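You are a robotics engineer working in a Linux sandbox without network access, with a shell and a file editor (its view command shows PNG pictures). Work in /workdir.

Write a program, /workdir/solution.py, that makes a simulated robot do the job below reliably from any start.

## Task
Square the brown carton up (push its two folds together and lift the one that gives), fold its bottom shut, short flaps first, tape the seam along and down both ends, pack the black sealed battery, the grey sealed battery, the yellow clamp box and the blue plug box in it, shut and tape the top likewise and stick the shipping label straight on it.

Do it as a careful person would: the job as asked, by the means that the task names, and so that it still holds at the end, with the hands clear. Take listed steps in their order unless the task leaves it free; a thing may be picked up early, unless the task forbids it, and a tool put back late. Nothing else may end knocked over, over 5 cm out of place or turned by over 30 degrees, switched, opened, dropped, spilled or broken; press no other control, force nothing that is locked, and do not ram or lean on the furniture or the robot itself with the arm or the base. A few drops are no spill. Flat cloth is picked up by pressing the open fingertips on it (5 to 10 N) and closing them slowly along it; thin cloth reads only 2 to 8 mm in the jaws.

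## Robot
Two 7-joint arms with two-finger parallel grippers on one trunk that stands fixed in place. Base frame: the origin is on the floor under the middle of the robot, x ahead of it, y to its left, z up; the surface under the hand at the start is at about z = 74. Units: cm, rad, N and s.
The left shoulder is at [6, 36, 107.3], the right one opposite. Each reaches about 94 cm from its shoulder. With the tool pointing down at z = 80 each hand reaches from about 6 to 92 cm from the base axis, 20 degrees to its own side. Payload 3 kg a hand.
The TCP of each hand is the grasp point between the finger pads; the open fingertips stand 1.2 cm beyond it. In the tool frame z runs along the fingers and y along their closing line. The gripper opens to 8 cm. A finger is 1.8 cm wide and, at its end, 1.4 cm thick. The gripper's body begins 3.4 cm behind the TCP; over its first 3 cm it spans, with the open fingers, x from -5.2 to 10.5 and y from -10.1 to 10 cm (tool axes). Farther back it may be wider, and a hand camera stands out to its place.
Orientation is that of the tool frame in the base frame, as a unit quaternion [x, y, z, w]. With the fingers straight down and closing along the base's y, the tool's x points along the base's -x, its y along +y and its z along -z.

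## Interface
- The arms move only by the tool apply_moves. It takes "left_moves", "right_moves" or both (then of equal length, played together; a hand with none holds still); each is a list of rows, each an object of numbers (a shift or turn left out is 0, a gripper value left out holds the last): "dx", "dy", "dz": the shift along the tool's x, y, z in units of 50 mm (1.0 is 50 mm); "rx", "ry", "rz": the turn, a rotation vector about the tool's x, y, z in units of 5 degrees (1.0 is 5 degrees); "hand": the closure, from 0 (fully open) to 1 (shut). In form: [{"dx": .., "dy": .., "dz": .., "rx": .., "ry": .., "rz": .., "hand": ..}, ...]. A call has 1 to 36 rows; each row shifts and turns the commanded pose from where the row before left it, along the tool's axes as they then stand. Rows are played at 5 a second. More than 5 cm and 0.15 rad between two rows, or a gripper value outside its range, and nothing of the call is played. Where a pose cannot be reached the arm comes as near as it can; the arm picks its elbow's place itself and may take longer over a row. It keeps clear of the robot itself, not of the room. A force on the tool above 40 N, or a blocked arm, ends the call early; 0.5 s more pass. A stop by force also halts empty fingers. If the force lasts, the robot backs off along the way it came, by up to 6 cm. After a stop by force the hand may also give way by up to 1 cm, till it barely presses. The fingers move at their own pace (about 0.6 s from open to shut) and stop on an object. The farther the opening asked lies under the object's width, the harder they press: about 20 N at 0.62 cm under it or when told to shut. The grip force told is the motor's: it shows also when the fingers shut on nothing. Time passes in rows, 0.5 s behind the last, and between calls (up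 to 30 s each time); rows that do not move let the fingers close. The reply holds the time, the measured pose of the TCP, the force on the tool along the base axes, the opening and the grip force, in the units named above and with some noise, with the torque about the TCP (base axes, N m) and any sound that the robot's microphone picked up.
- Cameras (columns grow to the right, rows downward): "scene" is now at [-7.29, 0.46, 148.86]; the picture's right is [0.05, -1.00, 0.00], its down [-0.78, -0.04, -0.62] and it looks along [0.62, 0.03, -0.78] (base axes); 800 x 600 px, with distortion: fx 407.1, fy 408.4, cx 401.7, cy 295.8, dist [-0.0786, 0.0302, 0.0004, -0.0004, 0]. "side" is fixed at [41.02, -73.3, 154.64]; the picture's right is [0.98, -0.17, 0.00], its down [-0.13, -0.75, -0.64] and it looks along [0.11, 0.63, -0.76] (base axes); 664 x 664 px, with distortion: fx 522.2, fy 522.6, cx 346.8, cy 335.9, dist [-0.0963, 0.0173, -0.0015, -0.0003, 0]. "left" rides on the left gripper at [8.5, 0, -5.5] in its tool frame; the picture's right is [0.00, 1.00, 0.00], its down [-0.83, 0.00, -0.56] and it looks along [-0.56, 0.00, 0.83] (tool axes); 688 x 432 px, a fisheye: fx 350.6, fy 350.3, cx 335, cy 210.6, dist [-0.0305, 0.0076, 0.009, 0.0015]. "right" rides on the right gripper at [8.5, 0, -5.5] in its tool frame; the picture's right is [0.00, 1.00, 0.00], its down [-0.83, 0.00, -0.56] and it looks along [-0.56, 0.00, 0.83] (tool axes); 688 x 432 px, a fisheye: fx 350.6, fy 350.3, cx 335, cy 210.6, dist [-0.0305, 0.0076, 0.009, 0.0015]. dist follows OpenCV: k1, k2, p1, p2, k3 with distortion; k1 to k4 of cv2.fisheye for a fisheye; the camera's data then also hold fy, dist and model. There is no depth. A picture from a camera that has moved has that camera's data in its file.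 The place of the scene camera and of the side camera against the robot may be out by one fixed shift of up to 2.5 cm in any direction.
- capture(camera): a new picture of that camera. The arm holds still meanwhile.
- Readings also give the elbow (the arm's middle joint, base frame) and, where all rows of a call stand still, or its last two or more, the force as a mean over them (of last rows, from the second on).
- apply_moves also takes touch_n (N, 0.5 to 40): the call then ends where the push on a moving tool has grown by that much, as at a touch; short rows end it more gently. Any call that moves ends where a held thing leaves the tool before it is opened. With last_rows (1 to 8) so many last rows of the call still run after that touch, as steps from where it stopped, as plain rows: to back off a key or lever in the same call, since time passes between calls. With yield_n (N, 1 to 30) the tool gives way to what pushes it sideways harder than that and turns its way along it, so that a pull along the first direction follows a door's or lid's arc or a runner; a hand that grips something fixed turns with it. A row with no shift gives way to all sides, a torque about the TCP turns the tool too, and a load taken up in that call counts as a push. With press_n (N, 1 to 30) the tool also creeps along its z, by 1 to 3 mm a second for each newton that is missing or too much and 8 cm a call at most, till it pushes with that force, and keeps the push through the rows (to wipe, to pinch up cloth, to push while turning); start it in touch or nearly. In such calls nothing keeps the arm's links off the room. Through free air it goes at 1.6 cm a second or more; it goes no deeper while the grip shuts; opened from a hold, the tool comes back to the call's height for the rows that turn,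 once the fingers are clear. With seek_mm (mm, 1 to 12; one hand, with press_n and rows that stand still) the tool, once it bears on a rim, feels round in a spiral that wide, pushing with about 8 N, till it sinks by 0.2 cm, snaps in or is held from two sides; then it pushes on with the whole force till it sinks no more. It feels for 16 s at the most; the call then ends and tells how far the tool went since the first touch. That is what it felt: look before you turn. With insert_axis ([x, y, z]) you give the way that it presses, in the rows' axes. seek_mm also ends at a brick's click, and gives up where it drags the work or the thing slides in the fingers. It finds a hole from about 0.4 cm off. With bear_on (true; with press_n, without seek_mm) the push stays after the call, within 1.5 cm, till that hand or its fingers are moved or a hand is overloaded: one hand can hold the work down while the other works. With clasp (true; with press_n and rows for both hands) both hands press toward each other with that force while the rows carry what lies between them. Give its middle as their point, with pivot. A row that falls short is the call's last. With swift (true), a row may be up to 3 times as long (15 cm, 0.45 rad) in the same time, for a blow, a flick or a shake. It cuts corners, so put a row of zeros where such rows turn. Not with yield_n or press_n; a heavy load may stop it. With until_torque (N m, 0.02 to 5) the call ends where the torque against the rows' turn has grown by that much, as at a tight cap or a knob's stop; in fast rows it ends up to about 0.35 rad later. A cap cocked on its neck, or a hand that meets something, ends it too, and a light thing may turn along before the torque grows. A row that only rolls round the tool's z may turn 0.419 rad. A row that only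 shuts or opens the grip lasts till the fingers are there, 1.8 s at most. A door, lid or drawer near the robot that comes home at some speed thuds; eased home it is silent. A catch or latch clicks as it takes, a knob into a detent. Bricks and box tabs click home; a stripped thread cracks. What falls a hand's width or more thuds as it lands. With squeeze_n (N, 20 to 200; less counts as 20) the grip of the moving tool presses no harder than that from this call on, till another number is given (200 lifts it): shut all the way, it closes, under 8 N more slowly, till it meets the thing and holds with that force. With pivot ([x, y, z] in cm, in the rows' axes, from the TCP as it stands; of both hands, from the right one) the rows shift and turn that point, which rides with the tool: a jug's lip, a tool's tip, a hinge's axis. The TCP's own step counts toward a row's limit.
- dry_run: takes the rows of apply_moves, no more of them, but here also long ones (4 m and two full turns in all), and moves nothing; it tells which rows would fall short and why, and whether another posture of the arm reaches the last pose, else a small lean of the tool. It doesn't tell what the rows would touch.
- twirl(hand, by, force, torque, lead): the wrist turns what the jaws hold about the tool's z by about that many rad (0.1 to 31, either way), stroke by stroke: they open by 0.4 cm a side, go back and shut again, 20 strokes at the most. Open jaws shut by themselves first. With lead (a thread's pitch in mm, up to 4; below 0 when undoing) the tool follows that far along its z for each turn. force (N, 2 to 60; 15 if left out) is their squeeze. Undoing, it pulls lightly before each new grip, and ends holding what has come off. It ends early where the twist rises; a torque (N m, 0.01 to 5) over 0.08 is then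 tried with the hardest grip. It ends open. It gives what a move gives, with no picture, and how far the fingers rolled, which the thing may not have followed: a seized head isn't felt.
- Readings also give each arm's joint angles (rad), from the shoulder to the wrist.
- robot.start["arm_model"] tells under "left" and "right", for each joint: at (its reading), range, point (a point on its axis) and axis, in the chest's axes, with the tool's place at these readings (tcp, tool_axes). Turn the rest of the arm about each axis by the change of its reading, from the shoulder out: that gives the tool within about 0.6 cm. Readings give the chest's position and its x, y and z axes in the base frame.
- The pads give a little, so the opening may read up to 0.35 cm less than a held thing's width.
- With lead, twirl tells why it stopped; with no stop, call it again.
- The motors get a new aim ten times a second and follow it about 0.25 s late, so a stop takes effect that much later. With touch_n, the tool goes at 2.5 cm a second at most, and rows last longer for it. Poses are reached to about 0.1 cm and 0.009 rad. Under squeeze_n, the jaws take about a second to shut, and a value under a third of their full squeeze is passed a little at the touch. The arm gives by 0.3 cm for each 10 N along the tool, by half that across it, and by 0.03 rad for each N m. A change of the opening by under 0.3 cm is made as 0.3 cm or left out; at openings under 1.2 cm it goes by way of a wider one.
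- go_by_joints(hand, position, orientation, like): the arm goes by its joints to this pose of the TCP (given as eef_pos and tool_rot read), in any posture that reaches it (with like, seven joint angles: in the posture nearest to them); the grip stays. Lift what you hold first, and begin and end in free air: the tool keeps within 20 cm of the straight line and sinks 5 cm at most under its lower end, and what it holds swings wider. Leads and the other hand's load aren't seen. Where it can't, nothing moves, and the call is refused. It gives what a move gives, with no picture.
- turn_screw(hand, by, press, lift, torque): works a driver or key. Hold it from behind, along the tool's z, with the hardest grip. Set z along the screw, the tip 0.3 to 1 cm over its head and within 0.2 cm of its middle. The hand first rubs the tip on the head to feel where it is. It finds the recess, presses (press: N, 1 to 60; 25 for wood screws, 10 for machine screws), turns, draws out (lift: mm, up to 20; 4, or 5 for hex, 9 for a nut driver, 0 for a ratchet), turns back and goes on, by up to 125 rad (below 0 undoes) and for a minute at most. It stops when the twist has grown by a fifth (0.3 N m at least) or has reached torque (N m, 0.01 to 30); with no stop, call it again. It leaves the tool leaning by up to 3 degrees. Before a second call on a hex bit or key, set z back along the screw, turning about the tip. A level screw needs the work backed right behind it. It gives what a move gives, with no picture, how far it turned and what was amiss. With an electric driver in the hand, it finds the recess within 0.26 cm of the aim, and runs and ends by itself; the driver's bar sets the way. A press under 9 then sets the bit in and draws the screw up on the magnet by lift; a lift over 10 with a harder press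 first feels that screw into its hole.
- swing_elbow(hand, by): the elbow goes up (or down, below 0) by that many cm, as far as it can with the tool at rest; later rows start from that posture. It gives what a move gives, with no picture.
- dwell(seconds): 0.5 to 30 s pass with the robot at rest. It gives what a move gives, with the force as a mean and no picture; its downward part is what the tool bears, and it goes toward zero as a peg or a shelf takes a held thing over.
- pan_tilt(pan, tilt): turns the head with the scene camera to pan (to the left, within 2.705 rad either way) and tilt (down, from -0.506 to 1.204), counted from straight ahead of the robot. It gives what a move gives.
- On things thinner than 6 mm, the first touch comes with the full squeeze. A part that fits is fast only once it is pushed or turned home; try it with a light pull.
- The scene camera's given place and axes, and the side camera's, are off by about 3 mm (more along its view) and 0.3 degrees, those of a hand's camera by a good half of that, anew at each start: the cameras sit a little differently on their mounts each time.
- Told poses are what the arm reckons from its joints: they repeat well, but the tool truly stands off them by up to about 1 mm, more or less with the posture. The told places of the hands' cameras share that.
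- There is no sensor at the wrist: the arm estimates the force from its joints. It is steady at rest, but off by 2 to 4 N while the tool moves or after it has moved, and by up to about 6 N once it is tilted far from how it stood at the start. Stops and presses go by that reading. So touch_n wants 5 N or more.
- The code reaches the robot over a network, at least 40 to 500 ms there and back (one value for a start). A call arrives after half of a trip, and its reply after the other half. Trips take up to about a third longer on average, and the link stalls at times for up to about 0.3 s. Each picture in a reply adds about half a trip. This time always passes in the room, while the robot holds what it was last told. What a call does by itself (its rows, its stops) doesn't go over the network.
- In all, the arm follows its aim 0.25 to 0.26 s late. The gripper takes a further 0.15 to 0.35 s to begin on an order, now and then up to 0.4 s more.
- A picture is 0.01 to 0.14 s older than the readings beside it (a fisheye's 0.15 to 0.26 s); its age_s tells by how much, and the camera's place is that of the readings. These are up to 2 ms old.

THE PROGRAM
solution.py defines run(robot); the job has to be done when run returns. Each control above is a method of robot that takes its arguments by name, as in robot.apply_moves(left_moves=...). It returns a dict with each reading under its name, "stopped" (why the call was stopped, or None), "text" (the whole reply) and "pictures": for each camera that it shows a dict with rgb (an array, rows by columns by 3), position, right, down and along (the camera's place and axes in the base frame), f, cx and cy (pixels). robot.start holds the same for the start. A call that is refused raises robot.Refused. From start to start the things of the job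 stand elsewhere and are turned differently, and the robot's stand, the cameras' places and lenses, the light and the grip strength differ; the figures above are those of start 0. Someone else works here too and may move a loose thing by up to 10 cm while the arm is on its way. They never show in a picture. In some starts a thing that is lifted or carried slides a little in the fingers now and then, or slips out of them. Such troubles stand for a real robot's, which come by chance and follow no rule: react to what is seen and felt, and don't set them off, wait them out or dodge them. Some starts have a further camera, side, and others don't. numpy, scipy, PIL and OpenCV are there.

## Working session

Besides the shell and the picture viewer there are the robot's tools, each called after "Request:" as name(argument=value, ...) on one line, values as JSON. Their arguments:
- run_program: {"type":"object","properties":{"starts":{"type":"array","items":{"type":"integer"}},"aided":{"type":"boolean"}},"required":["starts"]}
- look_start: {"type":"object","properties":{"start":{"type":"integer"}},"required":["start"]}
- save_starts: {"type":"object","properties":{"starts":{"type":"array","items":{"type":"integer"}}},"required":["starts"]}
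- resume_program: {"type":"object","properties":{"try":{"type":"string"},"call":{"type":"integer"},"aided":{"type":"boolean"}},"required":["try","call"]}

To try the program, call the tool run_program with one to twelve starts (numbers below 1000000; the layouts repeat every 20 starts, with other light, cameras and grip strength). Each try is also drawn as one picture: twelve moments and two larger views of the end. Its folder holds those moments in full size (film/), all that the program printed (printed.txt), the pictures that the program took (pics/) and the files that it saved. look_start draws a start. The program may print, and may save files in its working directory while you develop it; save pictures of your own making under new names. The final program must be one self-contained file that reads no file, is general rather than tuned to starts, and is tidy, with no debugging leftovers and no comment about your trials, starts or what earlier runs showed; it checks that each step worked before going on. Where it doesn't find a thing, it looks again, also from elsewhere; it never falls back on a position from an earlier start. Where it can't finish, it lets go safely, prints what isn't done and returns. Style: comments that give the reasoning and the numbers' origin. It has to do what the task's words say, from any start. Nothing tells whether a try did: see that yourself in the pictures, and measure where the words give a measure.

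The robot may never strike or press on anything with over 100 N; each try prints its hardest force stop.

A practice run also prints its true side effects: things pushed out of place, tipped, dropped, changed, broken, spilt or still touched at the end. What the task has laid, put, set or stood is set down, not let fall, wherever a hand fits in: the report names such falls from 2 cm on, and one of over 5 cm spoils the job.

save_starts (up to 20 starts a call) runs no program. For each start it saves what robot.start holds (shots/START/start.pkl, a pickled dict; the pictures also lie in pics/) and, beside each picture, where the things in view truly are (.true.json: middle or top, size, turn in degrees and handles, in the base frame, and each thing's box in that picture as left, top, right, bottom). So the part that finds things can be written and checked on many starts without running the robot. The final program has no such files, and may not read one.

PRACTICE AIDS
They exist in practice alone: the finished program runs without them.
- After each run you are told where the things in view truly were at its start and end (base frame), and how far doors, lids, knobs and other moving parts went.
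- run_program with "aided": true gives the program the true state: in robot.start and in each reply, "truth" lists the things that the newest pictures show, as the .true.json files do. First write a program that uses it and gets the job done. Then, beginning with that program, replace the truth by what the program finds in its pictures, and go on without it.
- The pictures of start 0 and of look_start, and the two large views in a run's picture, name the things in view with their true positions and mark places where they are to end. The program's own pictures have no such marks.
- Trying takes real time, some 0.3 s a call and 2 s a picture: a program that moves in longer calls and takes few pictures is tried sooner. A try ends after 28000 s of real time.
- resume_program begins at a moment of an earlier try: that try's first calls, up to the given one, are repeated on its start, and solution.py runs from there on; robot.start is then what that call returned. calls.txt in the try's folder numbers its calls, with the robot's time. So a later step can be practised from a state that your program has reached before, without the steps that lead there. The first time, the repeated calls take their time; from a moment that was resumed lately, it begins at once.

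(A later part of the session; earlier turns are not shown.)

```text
truly, at the end (base frame, cm): brown carton middle [51.6, 15.5, 79.2], turned 0.0 degrees; black sealed battery middle [46.6, 4.4, 77.6], turned -90.0 degrees; brown carton inside top [51.5, 6.9, 74.8], turned 0.0 degrees; grey sealed battery middle [53.1, 4.2, 77.2], turned -91.0 degrees; yellow clamp box middle [61.1, 3.9, 76.7], turned 89.0 degrees; blue plug box middle [42.2, 4.1, 77.0], turned 90.0 degrees; shipping label middle [52.4, 3.1, 84.5], turned -91.0 degrees; red tape gun middle [45.9, -47.0, 76.9], turned 30.0 degrees; brown carton front top flap middle [51.5, 11.2, 84.3], turned to 90.2 degrees (shut 90.0, open 0.0); label feeder middle [70.2, -39.9, 77.7], turned -93.0 degrees; brown carton left top flap middle [43.9, 7.0, 83.9], turned to 89.9 degrees (shut 90.0, open 0.0)
truly, parts that move: brown carton back top flap turns from 90 (shut) to 0 (open) degrees: 0 at the start, -71.5 to 90.3 on the way, 90.1 at the end; brown carton back wall turns from 90 (shut) to 0 (open) degrees: 178 at the start, 45.3 to 178 on the way, 91.7 at the end; brown carton back bottom flap turns from 90 (shut) to 0 (open) degrees: 0 at the start, -63.5 to 90.3 on the way, 90 at the end; brown carton left top flap turns from 90 (shut) to 0 (open) degrees: 0 at the start, 0 to 113.1 on the way, 89.9 at the end; brown carton front top flap turns from 90 (shut) to 0 (open) degrees: 0 at the start, -0.5 to 90.3 on the way, 90.2 at the end; brown carton left wall turns from 90 (shut) to 0 (open) degrees: 2 at the start, 2 to 134.7 on the way, 88.3 at the end; brown carton front bottom flap turns from 90 (shut) to 0 (open) degrees: 0 at the start, -0.4 to 90.3 on the way, 90 at the end; brown carton left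 bottom flap turns from 90 (shut) to 0 (open) degrees: 0 at the start, 0 to 114.9 on the way, 89.7 at the end

start 236: the program ran to its end; ended at 1129 s after 429 calls; force stops 0; side effects: none; picture: runs/138_start236/film.png
truly, at the start (base frame, cm): brown carton middle [51.6, 8.9, 74.2], turned -57.0 degrees; black sealed battery middle [45.4, 43.0, 76.9], turned -89.0 degrees; brown carton inside top [47.8, 6.5, 82.8], turned -57.0 degrees; grey sealed battery middle [73.4, 20.7, 76.9], turned 62.0 degrees; yellow clamp box middle [75.2, 6.4, 76.0], turned -44.0 degrees; blue plug box middle [69.4, 36.3, 76.2], turned -73.0 degrees; shipping label middle [71.3, -21.8, 81.5], turned -90.0 degrees; label feeder middle [73.9, -21.8, 77.7], turned -90.0 degrees; brown carton right bottom flap middle [55.1, -13.2, 74.5], turned to -0.0 degrees (shut 90.0, open 0.0); brown carton right wall middle [62.7, -8.3, 74.5], turned to 2.0 degrees (shut 90.0, open 0.0); brown carton back bottom flap middle [52.9, -10.5, 75.2], turned to 0.0 degrees (shut 90.0, open 0.0); brown carton back wall middle [60.8, -5.4, 75.2], turned to 178.0 degrees (shut 90.0, open 0.0); red tape gun middle [49.5, -35.6, 76.9], turned 35.0 degrees; brown carton left top flap middle [57.2, 16.7, 74.9], turned to 0.0 degrees (shut 90.0, open 0.0); brown carton right top flap middle [70.3, -3.4, 74.5], turned to -0.0 degrees (shut 90.0, open 0.0); brown carton back top flap middle [68.7, -0.3, 75.2], turned to 0.0 degrees (shut 90.0, open 0.0)
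truly, at the end (base frame, cm): brown carton middle [51.8, 15.6, 79.2], turned 0.0 degrees; black sealed battery middle [46.9, 4.1, 77.6], turned -89.0 degrees; brown carton inside top [51.9, 6.9, 74.8], turned 0.0 degrees; grey sealed battery middle [53.4, 4.2, 77.2], turned 90.0 degrees; yellow clamp box middle [61.3, 4.0, 76.7], turned -90.0 degrees; blue plug box middle [42.5, 4.0, 77.0], turned -89.0 degrees; shipping label middle [52.7, 2.6, 84.5], turned -91.0 degrees; red tape gun middle [48.9, -36.3, 76.9], turned 34.0 degrees; brown carton front top flap middle [51.9, 11.2, 84.3], turned to 90.2 degrees (shut 90.0, open 0.0); brown carton left top flap middle [44.2, 7.0, 83.9], turned to 89.9 degrees (shut 90.0, open 0.0)
truly, parts that move: brown carton right bottom flap turns from 90 (shut) to 0 (open) degrees: -0 at the start, -0.1 to 114.6 on the way, 89.7 at the end; brown carton right wall turns from 90 (shut) to 0 (open) degrees: 2 at the start, 2 to 134.7 on the way, 88.5 at the end; brown carton back bottom flap turns from 90 (shut) to 0 (open) degrees: 0 at the start, -63.6 to 90.3 on the way, 90 at the end; brown carton back wall turns from 90 (shut) to 0 (open) degrees: 178 at the start, 45.3 to 178 on the way, 91.5 at the end; brown carton left top flap turns from 90 (shut) to 0 (open) degrees: 0 at the start, 0 to 113.4 on the way, 89.9 at the end; brown carton right top flap turns from 90 (shut) to 0 (open) degrees: -0 at the start, -0 to 114.7 on the way, 89.9 at the end; brown carton back top flap turns from 90 (shut) to 0 (open) degrees: 0 at the start, -70.8 to 90.3 on the way, 90.1 at the end; brown carton left wall turns from 90 (shut) to 0 (open) degrees: 2 at the start, 2 to 134.7 on the way, 88.5 at the end

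start 237: the program ran to its end; ended at 953 s after 422 calls; force stops 0; side effects: none; picture: runs/138_start237/film.png
truly, at the start (base frame, cm): brown carton middle [58.0, 8.5, 74.2], turned -90.0 degrees; black sealed battery middle [62.9, 36.3, 76.9], turned -64.0 degrees; brown carton inside top [53.5, 8.5, 82.8], turned -90.0 degrees; grey sealed battery middle [57.7, 46.6, 76.9], turned 5.0 degrees; yellow clamp box middle [77.5, 18.4, 76.0], turned 23.0 degrees; blue plug box middle [76.4, 39.7, 76.2], turned -89.0 degrees; shipping label middle [75.5, -30.0, 81.5], turned -90.0 degrees; brown carton back bottom flap middle [48.6, -8.5, 75.2], turned to 0.0 degrees (shut 90.0, open 0.0); brown carton right bottom flap middle [49.0, -12.0, 74.5], turned to -0.0 degrees (shut 90.0, open 0.0); brown carton back wall middle [58.0, -8.5, 75.2], turned to 178.0 degrees (shut 90.0, open 0.0); brown carton front bottom flap middle [48.6, 8.5, 74.2], turned to 0.0 degrees (shut 90.0, open 0.0); brown carton left bottom flap middle [49.0, 12.0, 74.9], turned to 0.0 degrees (shut 90.0, open 0.0); brown carton back top flap middle [67.4, -8.5, 75.2], turned to 0.0 degrees (shut 90.0, open 0.0); brown carton left wall middle [58.0, 12.0, 74.9], turned to 2.0 degrees (shut 90.0, open 0.0); brown carton front top flap middle [67.4, 8.5, 74.2], turned to 0.0 degrees (shut 90.0, open 0.0); brown carton left top flap middle [67.0, 12.0, 74.9], turned to 0.0 degrees (shut 90.0, open 0.0)
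truly, at the end (base frame, cm): brown carton middle [51.2, 15.3, 79.2], turned -1.0 degrees; black sealed battery middle [46.2, 3.9, 77.6], turned -89.0 degrees; brown carton inside top [51.1, 6.7, 74.8], turned -1.0 degrees; yellow clamp box middle [60.4, 3.2, 76.7], turned -91.0 degrees; blue plug box middle [41.8, 3.9, 77.0], turned -89.0 degrees; shipping label middle [52.7, 2.5, 84.5], turned -90.0 degrees; red tape gun middle [56.1, -35.6, 76.9], turned 32.0 degrees; brown carton front top flap middle [51.2, 11.0, 84.3], turned to 90.2 degrees (shut 90.0, open 0.0); brown carton left top flap middle [43.6, 6.9, 83.9], turned to 89.9 degrees (shut 90.0, open 0.0)
truly, parts that move: brown carton back bottom flap turns from 90 (shut) to 0 (open) degrees: 0 at the start, -63.2 to 90.3 on the way, 90 at the end; brown carton right bottom flap turns from 90 (shut) to 0 (open) degrees: -0 at the start, -0 to 115.7 on the way, 89.7 at the end; brown carton back wall turns from 90 (shut) to 0 (open) degrees: 178 at the start, 45 to 178 on the way, 92.2 at the end; brown carton front bottom flap turns from 90 (shut) to 0 (open) degrees: 0 at the start, -0.1 to 90.3 on the way, 90 at the end; brown carton left bottom flap turns from 90 (shut) to 0 (open) degrees: 0 at the start, 0 to 113.7 on the way, 89.7 at the end; brown carton back top flap turns from 90 (shut) to 0 (open) degrees: 0 at the start, -71.7 to 90.3 on the way, 90.1 at the end; brown carton left wall turns from 90 (shut) to 0 (open) degrees: 2 at the start, 2 to 135 on the way, 87.8 at the end; brown carton front top flap turns from 90 (shut) to 0 (open) degrees: 0 at the start, -0.6 to 90.3 on the way, 90.2 at the end

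start 238: the program ran to its end; ended at 1034 s after 476 calls; force stops 0; side effects: none; picture: runs/138_start238/film.png
truly, at the start (base frame, cm): brown carton middle [58.0, -1.5, 74.2], turned -90.0 degrees; black sealed battery middle [76.7, 7.6, 76.9], turned 119.0 degrees; brown carton inside top [53.5, -1.5, 82.8], turned -90.0 degrees; grey sealed battery middle [54.9, 14.9, 76.9], turned -11.0 degrees; yellow clamp box middle [67.5, 37.4, 76.0], turned -178.0 degrees; blue plug box middle [45.4, 18.7, 76.2], turned 90.0 degrees; shipping label middle [75.5, -40.0, 81.5], turned -90.0 degrees; brown carton back wall middle [58.0, -18.5, 75.2], turned to 178.0 degrees (shut 90.0, open 0.0); brown carton right wall middle [58.0, -22.0, 74.5], turned to 2.0 degrees (shut 90.0, open 0.0); brown carton back bottom flap middle [48.6, -18.5, 75.2], turned to 0.0 degrees (shut 90.0, open 0.0); brown carton right bottom flap middle [49.0, -22.0, 74.5], turned to -0.0 degrees (shut 90.0, open 0.0); brown carton back top flap middle [67.4, -18.5, 75.2], turned to 0.0 degrees (shut 90.0, open 0.0); brown carton right top flap middle [67.0, -22.0, 74.5], turned to -0.0 degrees (shut 90.0, open 0.0); red tape gun middle [54.5, -45.6, 76.9], turned 35.0 degrees; brown carton front bottom flap middle [48.6, -1.5, 74.2], turned to 0.0 degrees (shut 90.0, open 0.0); brown carton front top flap middle [67.4, -1.5, 74.2], turned to 0.0 degrees (shut 90.0, open 0.0)
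truly, at the end (base frame, cm): brown carton middle [51.5, 15.7, 79.2], turned 0.0 degrees; black sealed battery middle [46.5, 4.2, 77.6], turned 91.0 degrees; brown carton inside top [51.5, 7.0, 74.8], turned 0.0 degrees; grey sealed battery middle [52.9, 4.1, 77.2], turned -91.0 degrees; yellow clamp box middle [60.8, 4.4, 76.7], turned 90.0 degrees; blue plug box middle [42.0, 4.4, 77.0], turned 91.0 degrees; shipping label middle [52.2, 2.9, 84.5], turned -88.0 degrees; red tape gun middle [55.2, -45.1, 76.9], turned 34.0 degrees; brown carton front top flap middle [51.5, 11.3, 84.3], turned to 90.2 degrees (shut 90.0, open 0.0); brown carton left top flap middle [43.8, 7.1, 83.9], turned to 89.9 degrees (shut 90.0, open 0.0)
truly, parts that move: brown carton back wall turns from 90 (shut) to 0 (open) degrees: 178 at the start, 45.6 to 178 on the way, 91.3 at the end; brown carton right wall turns from 90 (shut) to 0 (open) degrees: 2 at the start, 2 to 134.4 on the way, 88.7 at the end; brown carton back bottom flap turns from 90 (shut) to 0 (open) degrees: 0 at the start, -63.4 to 90.3 on the way, 90 at the end; brown carton right bottom flap turns from 90 (shut) to 0 (open) degrees: -0 at the start, -0 to 114.4 on the way, 89.7 at the end; brown carton back top flap turns from 90 (shut) to 0 (open) degrees: 0 at the start, -71.3 to 90.3 on the way, 90.1 at the end; brown carton right top flap turns from 90 (shut) to 0 (open) degrees: -0 at the start, -0 to 115.3 on the way, 89.9 at the end; brown carton front bottom flap turns from 90 (shut) to 0 (open) degrees: 0 at the start, -2 to 90.3 on the way, 90 at the end; brown carton front top flap turns from 90 (shut) to 0 (open) degrees: 0 at the start, -1.4 to 90.3 on the way, 90.2 at the end

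start 239: the program ran to its end; ended at 957 s after 403 calls; force stops 0; side effects: none; picture: runs/138_start239/film.png
truly, at the start (base frame, cm): brown carton middle [38.3, 12.3, 74.2], turned -77.0 degrees; black sealed battery middle [52.1, 34.6, 76.9], turned 65.0 degrees; brown carton inside top [33.9, 11.2, 82.8], turned -77.0 degrees; grey sealed battery middle [34.8, 32.5, 76.9], turned 175.0 degrees; yellow clamp box middle [68.0, 11.7, 76.0], turned -94.0 degrees; blue plug box middle [67.2, 30.7, 76.2], turned 131.0 degrees; shipping label middle [67.2, -30.6, 81.5], turned -94.0 degrees; brown carton back wall middle [42.2, -4.3, 75.2], turned to 178.0 degrees (shut 90.0, open 0.0); brown carton back bottom flap middle [33.1, -6.4, 75.2], turned to 0.0 degrees (shut 90.0, open 0.0); brown carton back top flap middle [51.4, -2.1, 75.2], turned to 0.0 degrees (shut 90.0, open 0.0); brown carton front bottom flap middle [29.2, 10.1, 74.2], turned to 0.0 degrees (shut 90.0, open 0.0); brown carton left wall middle [37.5, 15.7, 74.9], turned to 2.0 degrees (shut 90.0, open 0.0); brown carton front top flap middle [47.4, 14.4, 74.2], turned to 0.0 degrees (shut 90.0, open 0.0); brown carton left bottom flap middle [28.7, 13.6, 74.9], turned to 0.0 degrees (shut 90.0, open 0.0); brown carton left top flap middle [46.2, 17.8, 74.9], turned to 0.0 degrees (shut 90.0, open 0.0); red tape gun middle [45.3, -33.5, 76.9], turned 30.0 degrees
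truly, at the end (base frame, cm): brown carton middle [51.7, 15.7, 79.4], turned 1.0 degrees; black sealed battery middle [46.7, 4.3, 77.6], turned 92.0 degrees; brown carton inside top [51.7, 7.1, 74.8], turned 1.0 degrees; grey sealed battery middle [79.4, 27.8, 75.2], turned -103.0 degrees; yellow clamp box middle [61.1, 4.2, 76.8], turned -91.0 degrees; blue plug box middle [42.3, 4.0, 77.0], turned 92.0 degrees; shipping label middle [67.2, -30.6, 81.5], turned -94.0 degrees; red tape gun middle [45.5, -34.1, 76.9], turned 30.0 degrees; brown carton front top flap middle [51.7, 15.7, 88.7], turned to -0.1 degrees (shut 90.0, open 0.0); brown carton left top flap middle [39.8, 6.9, 88.3], turned to 0.4 degrees (shut 90.0, open 0.0); label feeder middle [69.7, -30.7, 77.7], turned -94.0 degrees; brown carton back top flap middle [52.3, -4.5, 87.5], turned to -41.4 degrees (shut 90.0, open 0.0)
truly, parts that move: brown carton back wall turns from 90 (shut) to 0 (open) degrees: 178 at the start, 45.2 to 178 on the way, 91.7 at the end; brown carton back bottom flap turns from 90 (shut) to 0 (open) degrees: 0 at the start, -63.5 to 90.3 on the way, 89.6 at the end; brown carton back top flap turns from 90 (shut) to 0 (open) degrees: 0 at the start, -71.5 to 2.7 on the way, -41.4 at the end; brown carton front bottom flap turns from 90 (shut) to 0 (open) degrees: 0 at the start, -0.7 to 90.3 on the way, 89.6 at the end; brown carton left wall turns from 90 (shut) to 0 (open) degrees: 2 at the start, 2 to 134.8 on the way, 88.3 at the end; brown carton front top flap turns from 90 (shut) to 0 (open) degrees: 0 at the start, -0.5 to 3.3 on the way, -0.1 at the end; brown carton left bottom flap turns from 90 (shut) to 0 (open) degrees: 0 at the start, 0 to 114.7 on the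 way, 89.7 at the end; brown carton left top flap turns from 90 (shut) to 0 (open) degrees: 0 at the start, 0 to 0.5 on the way, 0.4 at the end
Stopped: the grey sealed battery does not go into the carton. Not done: packing it, folding the top, taping the top, sticking the label on, taking the hands away.

start 220: the program ran to its end; ended at 941 s after 438 calls; force stops 0; side effects: none; picture: runs/138_start220/film.png
truly, at the start (base frame, cm): brown carton middle [43.2, -5.8, 74.2], turned -82.0 degrees; black sealed battery middle [40.6, 14.4, 76.9], turned 77.0 degrees; brown carton inside top [38.8, -6.5, 82.8], turned -82.0 degrees; grey sealed battery middle [58.9, 22.3, 76.9], turned -57.0 degrees; yellow clamp box middle [48.5, 32.6, 76.0], turned 30.0 degrees; blue plug box middle [66.3, 3.9, 76.2], turned 57.0 degrees; shipping label middle [72.8, -38.3, 81.5], turned -95.0 degrees; brown carton back wall middle [45.7, -22.7, 75.2], turned to 178.0 degrees (shut 90.0, open 0.0); brown carton back top flap middle [55.0, -21.3, 75.2], turned to 0.0 degrees (shut 90.0, open 0.0); brown carton right wall middle [46.2, -26.2, 74.5], turned to 2.0 degrees (shut 90.0, open 0.0); brown carton right top flap middle [55.1, -24.8, 74.5], turned to -0.0 degrees (shut 90.0, open 0.0); brown carton back bottom flap middle [36.4, -24.0, 75.2], turned to 0.0 degrees (shut 90.0, open 0.0); brown carton right bottom flap middle [37.3, -27.4, 74.5], turned to -0.0 degrees (shut 90.0, open 0.0); brown carton front top flap middle [52.5, -4.5, 74.2], turned to 0.0 degrees (shut 90.0, open 0.0); brown carton left wall middle [42.7, -2.4, 74.9], turned to 2.0 degrees (shut 90.0, open 0.0); brown carton left top flap middle [51.6, -1.1, 74.9], turned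 to 0.0 degrees (shut 90.0, open 0.0)
truly, at the end (base frame, cm): brown carton middle [51.9, 15.5, 79.2], turned 0.0 degrees; black sealed battery middle [46.7, 4.5, 77.6], turned 91.0 degrees; brown carton inside top [51.8, 6.8, 74.8], turned 0.0 degrees; grey sealed battery middle [53.1, 4.4, 77.2], turned -90.0 degrees; yellow clamp box middle [61.0, 4.1, 76.7], turned -90.0 degrees; blue plug box middle [42.3, 4.2, 77.0], turned 91.0 degrees; shipping label middle [52.2, 2.6, 84.5], turned -90.0 degrees; red tape gun middle [49.6, -49.7, 76.9], turned 31.0 degrees; brown carton front top flap middle [51.9, 11.2, 84.3], turned to 90.2 degrees (shut 90.0, open 0.0); brown carton left top flap middle [44.2, 7.0, 83.9], turned to 89.9 degrees (shut 90.0, open 0.0)
truly, parts that move: brown carton back wall turns from 90 (shut) to 0 (open) degrees: 178 at the start, 46.1 to 178 on the way, 91.4 at the end; brown carton back top flap turns from 90 (shut) to 0 (open) degrees: 0 at the start, -71.6 to 90.3 on the way, 90.1 at the end; brown carton right wall turns from 90 (shut) to 0 (open) degrees: 2 at the start, 2 to 133.9 on the way, 88.6 at the end; brown carton right top flap turns from 90 (shut) to 0 (open) degrees: -0 at the start, -0 to 114.1 on the way, 89.9 at the end; brown carton back bottom flap turns from 90 (shut) to 0 (open) degrees: 0 at the start, -63.5 to 90.3 on the way, 90 at the end; brown carton right bottom flap turns from 90 (shut) to 0 (open) degrees: -0 at the start, -0 to 115.2 on the way, 89.7 at the end; brown carton front top flap turns from 90 (shut) to 0 (open) degrees: 0 at the start, -1.2 to 90.3 on the way, 90.2 at the end; brown carton left wall turns from 90 (shut) to 0 (open) degrees: 2 at the start, 2 to 133.9 on the way,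 88.6 at the end

start 221: the program ran to its end; ended at 951 s after 432 calls; force stops 0; side effects: none; picture: runs/138_start221/film.png
truly, at the start (base frame, cm): brown carton middle [43.1, 8.4, 74.2], turned -83.0 degrees; black sealed battery middle [45.0, 26.8, 76.9], turned -179.0 degrees; brown carton inside top [38.7, 7.8, 82.8], turned -83.0 degrees; grey sealed battery middle [37.6, 39.5, 76.9], turned 81.0 degrees; yellow clamp box middle [63.9, 15.5, 76.0], turned 167.0 degrees; blue plug box middle [64.9, 40.4, 76.2], turned 139.0 degrees; shipping label middle [63.0, -34.0, 81.5], turned -91.0 degrees; brown carton back wall middle [45.1, -8.5, 75.2], turned to 178.0 degrees (shut 90.0, open 0.0); brown carton back bottom flap middle [35.8, -9.6, 75.2], turned to 0.0 degrees (shut 90.0, open 0.0); brown carton right wall middle [45.6, -12.0, 74.5], turned to 2.0 degrees (shut 90.0, open 0.0); brown carton right bottom flap middle [36.6, -13.1, 74.5], turned to -0.0 degrees (shut 90.0, open 0.0); brown carton back top flap middle [54.5, -7.4, 75.2], turned to 0.0 degrees (shut 90.0, open 0.0); brown carton front bottom flap middle [33.8, 7.2, 74.2], turned to 0.0 degrees (shut 90.0, open 0.0); brown carton right top flap middle [54.5, -10.9, 74.5], turned to -0.0 degrees (shut 90.0, open 0.0); brown carton left wall middle [42.7, 11.8, 74.9], turned to 2.0 degrees (shut 90.0, open 0.0); brown carton left bottom flap middle [33.7, 10.8, 74.9], turned to 0.0 degrees (shut 90.0, open 0.0)
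truly, at the end (base frame, cm): brown carton middle [51.8, 15.6, 79.2], turned 0.0 degrees; black sealed battery middle [46.9, 4.3, 77.6], turned 91.0 degrees; brown carton inside top [51.8, 6.9, 74.8], turned 0.0 degrees; grey sealed battery middle [53.4, 4.3, 77.2], turned 90.0 degrees; yellow clamp box middle [61.4, 4.1, 76.7], turned 90.0 degrees; blue plug box middle [42.5, 4.1, 77.0], turned 91.0 degrees; shipping label middle [52.6, 3.0, 84.5], turned -90.0 degrees; red tape gun middle [39.9, -35.2, 76.9], turned 33.0 degrees; label feeder middle [65.6, -34.0, 77.7], turned -91.0 degrees; brown carton front top flap middle [51.8, 11.3, 84.3], turned to 90.2 degrees (shut 90.0, open 0.0); brown carton left top flap middle [44.2, 7.0, 83.9], turned to 89.9 degrees (shut 90.0, open 0.0)
truly, parts that move: brown carton back wall turns from 90 (shut) to 0 (open) degrees: 178 at the start, 45.7 to 178 on the way, 91.8 at the end; brown carton back bottom flap turns from 90 (shut) to 0 (open) degrees: 0 at the start, -63.4 to 90.3 on the way, 90 at the end; brown carton right wall turns from 90 (shut) to 0 (open) degrees: 2 at the start, 2 to 134.3 on the way, 88.2 at the end; brown carton right bottom flap turns from 90 (shut) to 0 (open) degrees: -0 at the start, -0 to 115.8 on the way, 89.7 at the end; brown carton back top flap turns from 90 (shut) to 0 (open) degrees: 0 at the start, -71.7 to 90.3 on the way, 90.1 at the end; brown carton front bottom flap turns from 90 (shut) to 0 (open) degrees: 0 at the start, -0.5 to 90.3 on the way, 90 at the end; brown carton right top flap turns from 90 (shut) to 0 (open) degrees: -0 at the start, -0 to 113.8 on the way, 89.9 at the end; brown carton left wall turns from 90 (shut) to 0 (open) degrees: 2 at the start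, 2 to 134.3 on the way, 88.2 at the end

start 222: the program ran to its end; ended at 1071 s after 437 calls; force stops 1, the hardest at 40 N; side effects: none; picture: runs/138_start222/film.png
truly, at the start (base frame, cm): brown carton middle [44.3, 8.2, 74.2], turned -74.0 degrees; black sealed battery middle [48.5, 29.0, 76.9], turned -165.0 degrees; brown carton inside top [40.0, 7.0, 82.8], turned -74.0 degrees; grey sealed battery middle [35.0, 41.9, 76.9], turned -62.0 degrees; yellow clamp box middle [44.9, 40.9, 76.0], turned 171.0 degrees; blue plug box middle [59.9, 32.0, 76.2], turned 115.0 degrees; shipping label middle [67.0, -28.1, 81.5], turned -86.0 degrees; brown carton back bottom flap middle [39.9, -10.7, 75.2], turned to 0.0 degrees (shut 90.0, open 0.0); brown carton back wall middle [48.9, -8.1, 75.2], turned to 178.0 degrees (shut 90.0, open 0.0); brown carton right bottom flap middle [41.2, -13.9, 74.5], turned to -0.0 degrees (shut 90.0, open 0.0); brown carton right wall middle [49.9, -11.5, 74.5], turned to 2.0 degrees (shut 90.0, open 0.0); brown carton front bottom flap middle [35.3, 5.7, 74.2], turned to 0.0 degrees (shut 90.0, open 0.0); brown carton left bottom flap middle [34.7, 9.2, 74.9], turned to 0.0 degrees (shut 90.0, open 0.0); brown carton left wall middle [43.4, 11.6, 74.9], turned to 2.0 degrees (shut 90.0, open 0.0); brown carton back top flap middle [57.9, -5.6, 75.2], turned to 0.0 degrees (shut 90.0, open 0.0); brown carton right top flap middle [58.5, -9.1, 74.5], turned to -0.0 degrees (shut 90.0, open 0.0)
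truly, at the end (base frame, cm): brown carton middle [51.2, 15.6, 79.2], turned 0.0 degrees; black sealed battery middle [46.3, 4.0, 77.6], turned 90.0 degrees; brown carton inside top [51.2, 6.9, 74.8], turned 0.0 degrees; grey sealed battery middle [52.9, 4.1, 77.2], turned -90.0 degrees; yellow clamp box middle [60.8, 3.8, 76.7], turned 91.0 degrees; blue plug box middle [41.9, 4.0, 77.0], turned 91.0 degrees; shipping label middle [53.6, 2.5, 84.5], turned -89.0 degrees; red tape gun middle [44.4, -33.0, 76.9], turned 33.0 degrees; brown carton front top flap middle [51.2, 11.2, 84.3], turned to 90.2 degrees (shut 90.0, open 0.0); brown carton left top flap middle [43.6, 7.0, 83.9], turned to 89.9 degrees (shut 90.0, open 0.0); label feeder middle [69.6, -27.9, 77.7], turned -86.0 degrees
truly, parts that move: brown carton back bottom flap turns from 90 (shut) to 0 (open) degrees: 0 at the start, -63.3 to 90.3 on the way, 90 at the end; brown carton back wall turns from 90 (shut) to 0 (open) degrees: 178 at the start, 45.7 to 178 on the way, 91.9 at the end; brown carton right bottom flap turns from 90 (shut) to 0 (open) degrees: -0 at the start, -0.1 to 114.6 on the way, 89.7 at the end; brown carton right wall turns from 90 (shut) to 0 (open) degrees: 2 at the start, 2 to 134.3 on the way, 88.1 at the end; brown carton front bottom flap turns from 90 (shut) to 0 (open) degrees: 0 at the start, -0.6 to 90.3 on the way, 90 at the end; brown carton left bottom flap turns from 90 (shut) to 0 (open) degrees: 0 at the start, 0 to 114.4 on the way, 89.7 at the end; brown carton left wall turns from 90 (shut) to 0 (open) degrees: 2 at the start, 2 to 134.3 on the way, 88.1 at the end; brown carton back top flap turns from 90 (shut) to 0 (open) degrees: 0 at the start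, -71.2 to 90.3 on the way, 90.1 at the end

start 223: the program ran to its end; ended at 1068 s after 443 calls; force stops 0; side effects: none; picture: runs/138_start223/film.png
truly, at the start (base frame, cm): brown carton middle [39.1, 5.9, 74.2], turned -95.0 degrees; black sealed battery middle [68.8, 19.3, 76.9], turned -55.0 degrees; brown carton inside top [34.7, 6.2, 82.8], turned -95.0 degrees; grey sealed battery middle [32.9, 28.0, 76.9], turned -74.0 degrees; yellow clamp box middle [42.6, 33.9, 76.0], turned -144.0 degrees; blue plug box middle [55.4, 25.1, 76.2], turned -166.0 degrees; shipping label middle [61.1, -36.6, 81.5], turned -86.0 degrees; brown carton back wall middle [37.7, -11.1, 75.2], turned to 178.0 degrees (shut 90.0, open 0.0); brown carton back top flap middle [47.0, -11.9, 75.2], turned to 0.0 degrees (shut 90.0, open 0.0); brown carton right wall middle [37.4, -14.6, 74.5], turned to 2.0 degrees (shut 90.0, open 0.0); brown carton right top flap middle [46.3, -15.4, 74.5], turned to -0.0 degrees (shut 90.0, open 0.0); brown carton back bottom flap middle [28.3, -10.3, 75.2], turned to 0.0 degrees (shut 90.0, open 0.0); brown carton right bottom flap middle [28.4, -13.8, 74.5], turned to -0.0 degrees (shut 90.0, open 0.0); brown carton front top flap middle [48.5, 5.0, 74.2], turned to 0.0 degrees (shut 90.0, open 0.0); brown carton left wall middle [39.5, 9.4, 74.9], turned to 2.0 degrees (shut 90.0, open 0.0); brown carton left top flap middle [48.4, 8.6, 74.9], turned to 0.0 degrees (shut 90.0, open 0.0)
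truly, at the end (base frame, cm): brown carton middle [51.2, 15.6, 79.2], turned 0.0 degrees; black sealed battery middle [46.2, 4.2, 77.6], turned -89.0 degrees; brown carton inside top [51.3, 7.0, 74.8], turned 0.0 degrees; grey sealed battery middle [52.6, 4.0, 77.2], turned -90.0 degrees; yellow clamp box middle [60.4, 3.9, 76.7], turned 90.0 degrees; blue plug box middle [41.8, 4.1, 77.0], turned 92.0 degrees; shipping label middle [52.3, 2.7, 84.5], turned -90.0 degrees; red tape gun middle [41.9, -41.1, 76.9], turned 34.0 degrees; label feeder middle [63.7, -36.4, 77.7], turned -86.0 degrees; brown carton front top flap middle [51.2, 11.3, 84.3], turned to 90.2 degrees (shut 90.0, open 0.0); brown carton left top flap middle [43.6, 7.0, 83.9], turned to 89.9 degrees (shut 90.0, open 0.0)
truly, parts that move: brown carton back wall turns from 90 (shut) to 0 (open) degrees: 178 at the start, 45.1 to 178 on the way, 91 at the end; brown carton back top flap turns from 90 (shut) to 0 (open) degrees: 0 at the start, -70.8 to 90.3 on the way, 90 at the end; brown carton right wall turns from 90 (shut) to 0 (open) degrees: 2 at the start, 2 to 134.9 on the way, 89 at the end; brown carton right top flap turns from 90 (shut) to 0 (open) degrees: -0 at the start, -0 to 114.1 on the way, 89.9 at the end; brown carton back bottom flap turns from 90 (shut) to 0 (open) degrees: 0 at the start, -63 to 90.3 on the way, 90 at the end; brown carton right bottom flap turns from 90 (shut) to 0 (open) degrees: -0 at the start, -0 to 115.3 on the way, 89.7 at the end; brown carton front top flap turns from 90 (shut) to 0 (open) degrees: 0 at the start, -0.5 to 90.3 on the way, 90.2 at the end; brown carton left wall turns from 90 (shut) to 0 (open) degrees: 2 at the start, 2 to 134.9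 on the way, 89 at the end
```

```bash
cd /workdir; ./ls_ 138 170 | head -120
```

```text
## 138_start220 0
 614.8 pick:383 L[51.4,42.9,86.7] F[0,-2,1] g1.0 !! row 4 (left hand): the held thing left the tool
## 138_start221 0
## 138_start222 0
 141.6 push_folds:578 L[52.1,28.1,75.3] F[1,-1,-1] g6.4 R[52.0,-17.6,76.1] F[-0,2,3] g6.4 !! row 4 (left hand): the force on the tool passed its limit at 40 N 
## 138_start223 0
## 138_start232 0
 587.1 put_in:1219 L[50.5,4.3,79.0] F[-1,-1,-3] g5.0/19N !! row 13 (left hand): the arm was blocked
 > find_item ('black sealed battery', (81.4, 24.3, -87.9 deg), (9.7, 4.3, 5.2), None)
 > still_there (False, 'black sealed battery', (81.4, 24.3, -87.9 deg), (9.7, 4.3, 5.2), None)
## 138_start233 0
 > still_there (False, 'black sealed battery', (47.9, 36.8, 50.7 deg), (9.7, 4.3, 5.2), None)
## 138_start234 0
## 138_start235 0
 39.2 pick:383 L[61.9,25.8,85.8] F[-0,-1,0] g0.0 !! row 4 (left hand): the held thing left the tool
 > still_there (False, 'black sealed battery', (52.5, 41.7, 179.3 deg), (9.7, 4.3, 5.2), None)
## 138_start236 0
## 138_start237 0
## 138_start238 0
 45.8 pick:383 L[45.5,18.9,86.0] F[-0,-1,1] g3.7 !! row 4 (left hand): the held thing left the tool
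 > still_there (False, 'blue plug box', (75.3, 45.5, 269.7 deg), (8.0, 4.5, 4.5), None)
 623.0 pick:383 L[75.3,45.4,85.2] F[1,1,0] g1.7 !! row 4 (left hand): the held thing left the tool
## 138_start239 1
 717.0 carry:397 L[61.5,15.9,101.0] F[-1,1,-1] g0.0 !! row 13 (left hand): the held thing left the tool
 > find_item ('grey sealed battery', (80.4, 27.8, -102.0 deg), (9.7, 5.2, 2.5), None)
 > find_item ('grey sealed battery', (79.8, 28.0, 77.0 deg), (9.7, 5.2, 2.5), None)
 > still_there (False, 'grey sealed battery', (79.8, 28.0, 77.0 deg), (9.7, 5.2, 2.5), None)
TROUBLE Trouble('the grey sealed battery does not go into the carton') ['pack:1279', 'pack_item:1259', 'g:1453', 'put_in:1221']
TROUBLE Trouble('the grey sealed battery does not go into the carton') ['pack:1279', 'pack_item:1259', 'g:1453', 'put_in:1221']
FAILED Trouble('the grey sealed battery does not go into the carton') ['go:2356', '<lambda>:2228', 'attempt:990', 'pack:2147', 'pack_item:2127', 'g:2321', 'put_in:2089']
TROUBLE Trouble('the grey sealed battery does not go into the carton') ['pack:1279', 'pack_item:1259', 'g:1453', 'put_in:1221']
```

```bash
cd /workdir && awk '/STEP 6/,0' runs/138_start239/log.txt | grep -v "refine\|park:\|unwind" | cut -c1-200 | head -150
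```

```text
=== STEP 6 packing it
 533.3 spread_fla:687 L[58.1,15.7,96.4] F[-1,1,0] g4.5 R[43.9,-1.5,96.4] F[3,-1,2] g4.5  J[0.5,0.2,-0.1,2.1,0.0,0.8,-2.8][0.2,0.0,0.5,2.3,-0.0,0.8,0.8]  
 534.9 spread_fla:688 L[58.2,15.7,91.2] F[-1,0,-1] g4.5 R[43.8,-1.4,91.2] F[2,-1,1] g4.5   
 536.7 spread_fla:689 L[58.2,15.7,91.2] F[-1,1,-1] g0.3 R[43.8,-1.4,91.2] F[2,-2,1] g0.3   
 539.1 spread_fla:694 L[58.0,15.8,91.2] F[1,-1,-0] g0.3 R[44.0,-1.7,91.2] F[1,-1,4] g0.3   
 544.0 bend_flap:705 R[44.1,-8.3,86.5] F[-1,-0,4] g0.3   
 550.8 spread_fla:698 L[58.0,15.7,91.2] F[-1,-0,1] g0.3 R[44.1,-8.3,86.5] F[0,-1,5] g0.3   
 553.2 bend_flap:705 R[44.0,-7.2,88.5] F[1,0,3] g0.3   
 554.6 spread_fla:701 L[58.0,15.7,91.2] F[-0,0,-1] g3.2 R[44.0,-7.2,88.5] F[1,0,3] g0.3   
 555.9 spread_fla:702 L[58.0,15.7,98.2] F[-1,1,-0] g3.2   
 559.9 watch:145 L[45.1,25.2,113.0] F[-0,1,-0] g8.0  J[0.3,-0.6,-0.0,2.6,-0.0,0.9,-1.3]  
 559.9 watch:147 PIC ['left']
 559.9 watch:147 PIC ['scene']
       > see_box ((51.7, 6.9, 0.1 deg), array([ -0., -49.,  -2.,  -1.]), '')
 563.4 count_in:1246 L[51.7,7.9,101.0] F[-1,0,-1] g8.0  J[0.4,0.0,0.2,2.2,-0.0,0.9,-1.0]  
 563.4 count_in:1248 PIC ['left']
       > count_in (26, ['yellow clamp box', 'blue plug box', 'black sealed battery', 'grey sealed battery'])
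       > reaches (True, array([53., 50., 78.]), array([ 0.,  0., -1.]))
 568.4 pick:373 L[53.0,50.1,88.5] F[-1,0,-1] g8.0  J[-0.1,0.2,-0.2,2.4,0.1,0.6,-0.3]  
 568.4 still_ther:346 PIC ['left']
       > still_there (np.True_, 'yellow clamp box', (53.0, 50.2, 179.6 deg), (8.5, 5.0, 4.0), None)
 570.2 pick:379 L[53.0,50.1,82.0] F[0,0,-0] g7.4   
 572.8 pick:380 L[53.0,50.2,77.5] F[-1,0,0] g7.4   
 575.0 pick:381 L[53.0,50.2,77.5] F[-1,-0,0] g5.0/17N R[44.0,-7.2,88.6] F[2,-1,2] g0.3   
 576.6 pick:383 L[53.0,50.1,85.4] F[0,0,-2] g5.0/17N   
 581.5 carry:397 L[51.7,3.6,101.0] F[-2,1,-2] g5.0/17N   
 584.7 put_in:1217 L[52.5,4.2,82.8] F[-1,1,-2] g5.0/17N   
 588.1 put_in:1219 L[53.8,4.2,78.8] F[-1,-0,-2] g5.0/17N   
 590.1 put_in:1226 L[53.8,4.2,78.8] F[-1,0,-1] g8.0   
 592.3 put_in:1227 L[50.7,4.2,81.3] F[-1,-0,0] g8.0   
 596.4 put_in:1229 L[50.8,4.2,81.3] F[-2,-0,0] g0.0 R[44.0,-7.2,88.6] F[2,-1,2] g0.3   
 600.0 put_in:1233 L[50.7,4.3,78.8] F[-2,0,-1] g0.0   
 601.8 put_in:1235 L[52.9,4.3,78.2] F[-4,1,4] g0.0   
 605.4 put_in:1237 L[53.0,4.3,78.1] F[-2,1,2] g7.9   
 608.1 put_in:1238 L[53.0,4.3,78.0] F[-1,1,0] g4.0 R[44.0,-7.2,88.6] F[2,-1,3] g0.3   
 610.9 put_in:1239 L[51.7,3.7,101.0] F[-1,-0,-0] g4.0   
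       > put_in ('yellow clamp box', None)
 613.1 count_in:1246 L[51.7,7.9,101.0] F[-1,1,-0] g8.0  J[0.3,0.0,0.2,2.2,-0.0,0.9,-1.0]  
 613.1 count_in:1248 PIC ['left']
       > count_in (66, ['blue plug box', 'black sealed battery', 'grey sealed battery'])
       > reaches (True, array([62., 50., 78.]), array([ 0.,  0., -1.]))
 618.0 pick:373 L[62.0,50.0,89.1] F[-1,0,1] g8.0  J[-0.1,0.3,-0.2,2.1,0.1,0.7,-0.3]  
 618.0 still_ther:346 PIC ['left']
       > still_there (np.True_, 'blue plug box', (62.1, 50.0, 179.9 deg), (8.0, 4.5, 4.5), None)
 620.0 pick:379 L[62.0,50.1,82.4] F[-1,0,-2] g6.9   
 622.6 pick:380 L[62.0,50.1,77.9] F[-2,2,0] g6.9   
 625.1 pick:381 L[62.0,50.1,77.9] F[-1,2,0] g4.4/19N R[44.0,-7.2,88.5] F[2,-1,3] g0.3   
 626.7 pick:383 L[62.0,50.1,85.9] F[-1,2,-1] g4.4/19N   
 631.5 carry:397 L[51.6,3.4,100.9] F[-0,1,-1] g4.4/18N   
 634.4 put_in:1217 L[50.8,4.3,83.2] F[-1,-0,-1] g4.4/18N   
 638.0 put_in:1219 L[48.8,4.3,79.0] F[-1,1,-0] g4.4/18N   
 639.8 put_in:1226 L[48.8,4.3,79.1] F[-1,1,0] g7.5   
 642.3 put_in:1227 L[52.5,4.3,81.8] F[0,1,-1] g7.5   
 646.3 put_in:1229 L[52.5,4.3,81.8] F[-0,1,-0] g0.0 R[44.0,-7.2,88.5] F[2,-1,2] g0.3   
 648.7 put_in:1231 L[52.6,4.3,78.1] F[-1,0,-0] g0.0   
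 650.5 put_in:1235 L[50.3,4.3,78.1] F[-1,0,-0] g0.0   
 653.8 put_in:1237 L[50.3,4.3,78.1] F[-1,1,-1] g8.0   
 656.4 put_in:1238 L[50.3,4.3,78.1] F[-1,1,-1] g4.0 R[44.0,-7.2,88.5] F[2,-1,3] g0.3   
 659.2 put_in:1239 L[51.6,3.7,101.0] F[-0,-0,-1] g4.0   
       > put_in ('blue plug box', None)
 661.4 count_in:1246 L[51.7,8.0,101.0] F[-1,1,-1] g8.0  J[0.3,0.0,0.2,2.2,-0.0,0.9,-1.0]  
 661.4 count_in:1248 PIC ['left']
       > count_in (117, ['black sealed battery', 'grey sealed battery'])
       > reaches (True, array([71., 42., 79.]), array([ 0.,  0., -1.]))
 666.1 pick:373 L[71.0,42.0,89.7] F[-1,0,-0] g8.0  J[-0.0,0.5,-0.1,1.8,0.1,0.8,-1.7]  
 666.1 still_ther:346 PIC ['left']
       > still_there (np.True_, 'black sealed battery', (71.0, 42.0, 89.7 deg), (9.7, 4.3, 5.2), None)
 668.4 pick:379 L[71.0,42.0,83.2] F[-1,0,-0] g6.7   
 671.0 pick:380 L[71.0,42.0,78.7] F[-0,-0,-0] g6.7   
 672.9 pick:381 L[71.0,42.0,78.7] F[0,0,-0] g4.3/39N R[44.0,-7.2,88.5] F[2,-2,3] g0.3   
 674.5 pick:383 L[70.9,42.0,86.7] F[-0,0,-6] g4.3/39N   
 679.4 carry:397 L[51.6,4.3,101.0] F[0,1,-5] g4.3/39N   
 682.4 put_in:1217 L[50.9,4.3,84.0] F[0,1,-5] g4.3/38N   
 686.0 put_in:1219 L[48.8,4.3,79.8] F[-1,0,-6] g4.3/38N   
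 688.2 put_in:1226 L[48.9,4.2,79.8] F[-0,0,-1] g7.3   
 690.6 put_in:1227 L[52.6,4.3,82.5] F[-1,1,-0] g7.3   
 692.5 put_in:1229 L[52.6,4.3,82.5] F[-1,1,0] g0.0 R[44.0,-7.2,88.5] F[3,-1,2] g0.3   
 695.1 put_in:1231 L[52.6,4.2,78.1] F[-1,-1,-0] g0.0   
 696.9 put_in:1235 L[50.5,4.3,78.2] F[4,1,-2] g0.0   
 699.5 put_in:1239 L[51.7,3.6,101.0] F[-2,1,-1] g0.0   
       > put_in ('black sealed battery', None)
 701.7 count_in:1246 L[51.7,8.0,101.1] F[-0,-1,-0] g8.0  J[0.3,0.0,0.2,2.2,-0.0,0.9,-1.0]  
 701.7 count_in:1248 PIC ['left']
       > count_in (146, ['grey sealed battery'])
       > reaches (True, array([76., 33., 79.]), array([ 0.,  0., -1.]))
 705.8 pick:373 L[76.0,33.0,89.7] F[-1,-0,0] g8.0  J[0.1,0.7,-0.0,1.6,0.0,0.9,-1.5]  
 705.8 still_ther:346 PIC ['left']
       > still_there (np.True_, 'grey sealed battery', (75.9, 32.9, 269.9 deg), (9.7, 2.5, 5.2), None)
 707.6 pick:379 L[75.9,32.9,83.3] F[-1,-0,-0] g4.9   
 710.2 pick:380 L[75.9,32.8,78.7] F[-1,1,-1] g4.9   
 712.1 pick:381 L[75.8,32.9,78.7] F[-1,1,-1] g2.5/39N R[44.0,-7.2,88.6] F[1,-1,3] g0.3   
 713.8 pick:383 L[75.8,32.9,86.6] F[-0,1,-4] g2.5/38N   
 717.0 carry:397 L[61.5,15.9,101.0] F[-1,1,-1] g0.0   !! row 13 (left hand): the held thing left the tool
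 718.8 still_hold:360 L[61.6,16.0,101.0] F[-1,1,-1] g0.0 R[44.0,-7.2,88.6] F[2,-1,3] g0.3   
       > put_in ('grey sealed battery', None)
 721.5 count_in:1246 L[51.7,7.9,101.0] F[-1,2,-2] g8.0  J[0.3,0.0,0.2,2.2,-0.0,0.9,-1.0]  
 721.5 count_in:1248 PIC ['left']
       > count_in (147, ['grey sealed battery'])
 725.2 look_aroun:152 PIC ['scene']
       > find_item ('grey sealed battery', (80.4, 27.8, -102.0 deg), (9.7, 5.2, 2.5), None)
       > reaches (True, array([80., 28., 76.]), array([ 0.,  0., -1.]))
 730.5 pick:373 L[80.5,27.8,87.2] F[-0,1,0] g8.0  J[0.1,0.9,0.0,1.3,-0.0,1.0,-1.7]  
 730.5 still_ther:346 PIC ['left']
       > find_item ('grey sealed battery', (79.8, 28.0, 77.0 deg), (9.7, 5.2, 2.5), None)
       > still_there (False, 'grey sealed battery', (79.8, 28.0, 77.0 deg), (9.7, 5.2, 2.5), None)
       > reaches (True, array([80., 28., 76.]), array([ 0.,  0., -1.]))
 735.3 pick:373 L[79.8,28.1,86.9] F[-1,1,-0] g8.0  J[0.1,0.8,0.0,1.3,-0.0,1.0,-1.7]  
 735.3 still_ther:346 PIC ['left']
       > still_there (np.True_, 'grey sealed battery', (79.8, 28.0, 77.4 deg), (9.7, 5.2, 2.5), None)
 737.7 pick:379 L[79.7,28.0,80.5] F[-1,1,-0] g7.6   
 740.4 pick:380 L[79.7,28.0,75.9] F[-1,1,-0] g7.6   
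 742.3 pick:381 L[79.7,28.0,76.0] F[-1,0,-0] g5.2/38N R[44.0,-7.2,88.6] F[1,-2,3] g0.3   
 744.1 pick:383 L[79.7,28.1,83.9] F[-1,1,-3] g5.2/38N   
 748.5 carry:397 L[51.5,4.3,100.8] F[-1,1,-3] g5.2/38N   
 751.7 put_in:1217 L[52.4,4.3,81.2] F[-1,0,-2] g5.2/38N   
 753.2 put_in:1219 L[52.4,4.3,81.1] F[-2,0,-1] g5.2/38N   !! row 3 (left hand): TOUCH
 755.0 still_hold:360 L[52.4,4.3,81.1] F[-1,0,-0] g5.2/38N R[44.0,-7.2,88.6] F[2,-0,2] g0.3   
TROUBLE Trouble('the grey sealed battery does not go into the carton') ['pack:1279', 'pack_item:1259', 'g:1453', 'put_in:1221']
 756.5 let_go:110 L[52.4,4.3,81.1] F[-1,0,-0] g5.2/38N R[44.0,-7.2,88.6] F[2,0,2] g2.8   
 758.1 let_go:111 R[44.0,-11.9,92.2] F[1,-1,2] g2.8   
 769.4 carry:397 L[79.8,28.0,82.6] F[-2,0,-3] g5.2/39N   
 773.6 set_down:410 L[79.8,28.0,76.1] F[-1,0,-2] g5.2/38N   
 775.0 set_down:413 L[79.8,28.0,76.1] F[-1,0,1] g7.6 R[42.0,-42.0,110.0] F[1,-3,2] g8.0   
 776.3 set_down:415 L[79.7,28.0,84.0] F[-0,0,-0] g7.6   
 777.5 let_go:110 L[79.8,28.0,84.1] F[-0,-0,0] g8.0 R[42.0,-42.0,110.0] F[2,-1,2] g8.0   
 778.9 let_go:111 L[79.8,27.9,90.0] F[-0,1,-1] g8.0   
 785.8 watch:145 L[44.9,25.1,113.1] F[-1,1,-2] g8.0 R[44.8,-11.1,113.1] F[4,-0,3] g8.0  J[0.3,-0.6,0.0,2.6,-0.0,0.9,-1.3][0.4,-0.4,0.2,2.4,0.0,0.9,-1.0]  
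 785.8 watch:147 PIC ['left']
 785.8 watch:147 PIC ['right']
       > see_box ((51.7, 6.9, -0.3 deg), array([  0., -43.,  -0.,   1.]), '')
 791.7 spread_fla:687 L[57.8,15.5,96.4] F[-2,-0,0] g4.5 R[43.6,-10.0,93.1] F[0,-2,2] g4.5  J[0.5,0.2,-0.1,2.2,0.0,0.8,-2.8][0.5,-0.1,0.0,2.6,1.3,0.7,-0.7]  
 793.3 spread_fla:688 L[57.8,15.5,91.1] F[-0,0,-1] g4.5 R[43.7,-6.5,89.3] F[1,-1,1] g4.5   
 794.9 spread_fla:689 L[57.8,15.5,91.1] F[-0,1,-1] g0.3 R[43.7,-6.5,89.4] F[1,-1,2] g0.3   
 797.4 spread_fla:694 L[58.0,15.8,91.1] F[-2,-1,-1] g0.3 R[44.0,-6.3,89.5] F[1,0,-1] g0.3   
 799.8 bend_flap:705 R[44.0,-8.2,86.5] F[1,-2,4] g0.3   
 806.6 spread_fla:698 L[58.0,15.8,91.1] F[-1,-0,0] g0.3 R[44.0,-8.2,86.5] F[1,-3,4] g0.3   
 809.0 bend_flap:705 R[44.0,-7.1,88.6] F[1,1,1] g0.3   
 810.4 spread_fla:701 L[58.0,15.8,91.1] F[-1,0,-0] g3.2 R[44.0,-7.1,88.6] F[1,0,1] g0.3   
 811.7 spread_fla:702 L[58.0,15.8,98.2] F[-1,0,-1] g3.2   
 815.7 watch:145 L[45.1,25.2,113.1] F[-0,0,-1] g8.0  J[0.3,-0.6,-0.0,2.6,-0.0,0.9,-1.3]  
 815.7 watch:147 PIC ['left']
 815.7 watch:147 PIC ['scene']
       > see_box ((51.8, 7.1, 0.3 deg), array([  0., -50.,  -1.,  -1.]), '')
 820.0 count_in:1246 L[51.9,8.1,100.9] F[-1,0,-1] g8.0  J[0.4,0.0,0.2,2.2,-0.0,0.9,-1.0]  
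 820.0 count_in:1248 PIC ['left']
       > count_in (146, ['grey sealed battery'])
       > reaches (True, array([80., 28., 76.]), array([ 0.,  0., -1.]))
 825.0 pick:373 L[79.8,28.0,87.1] F[-0,1,-0] g8.0  J[0.1,0.8,0.1,1.3,-0.1,1.0,-1.7]  
 825.0 still_ther:346 PIC ['left']
       > still_there (np.True_, 'grey sealed battery', (79.8, 28.0, 77.3 deg), (9.7, 5.2, 2.5), None)
```

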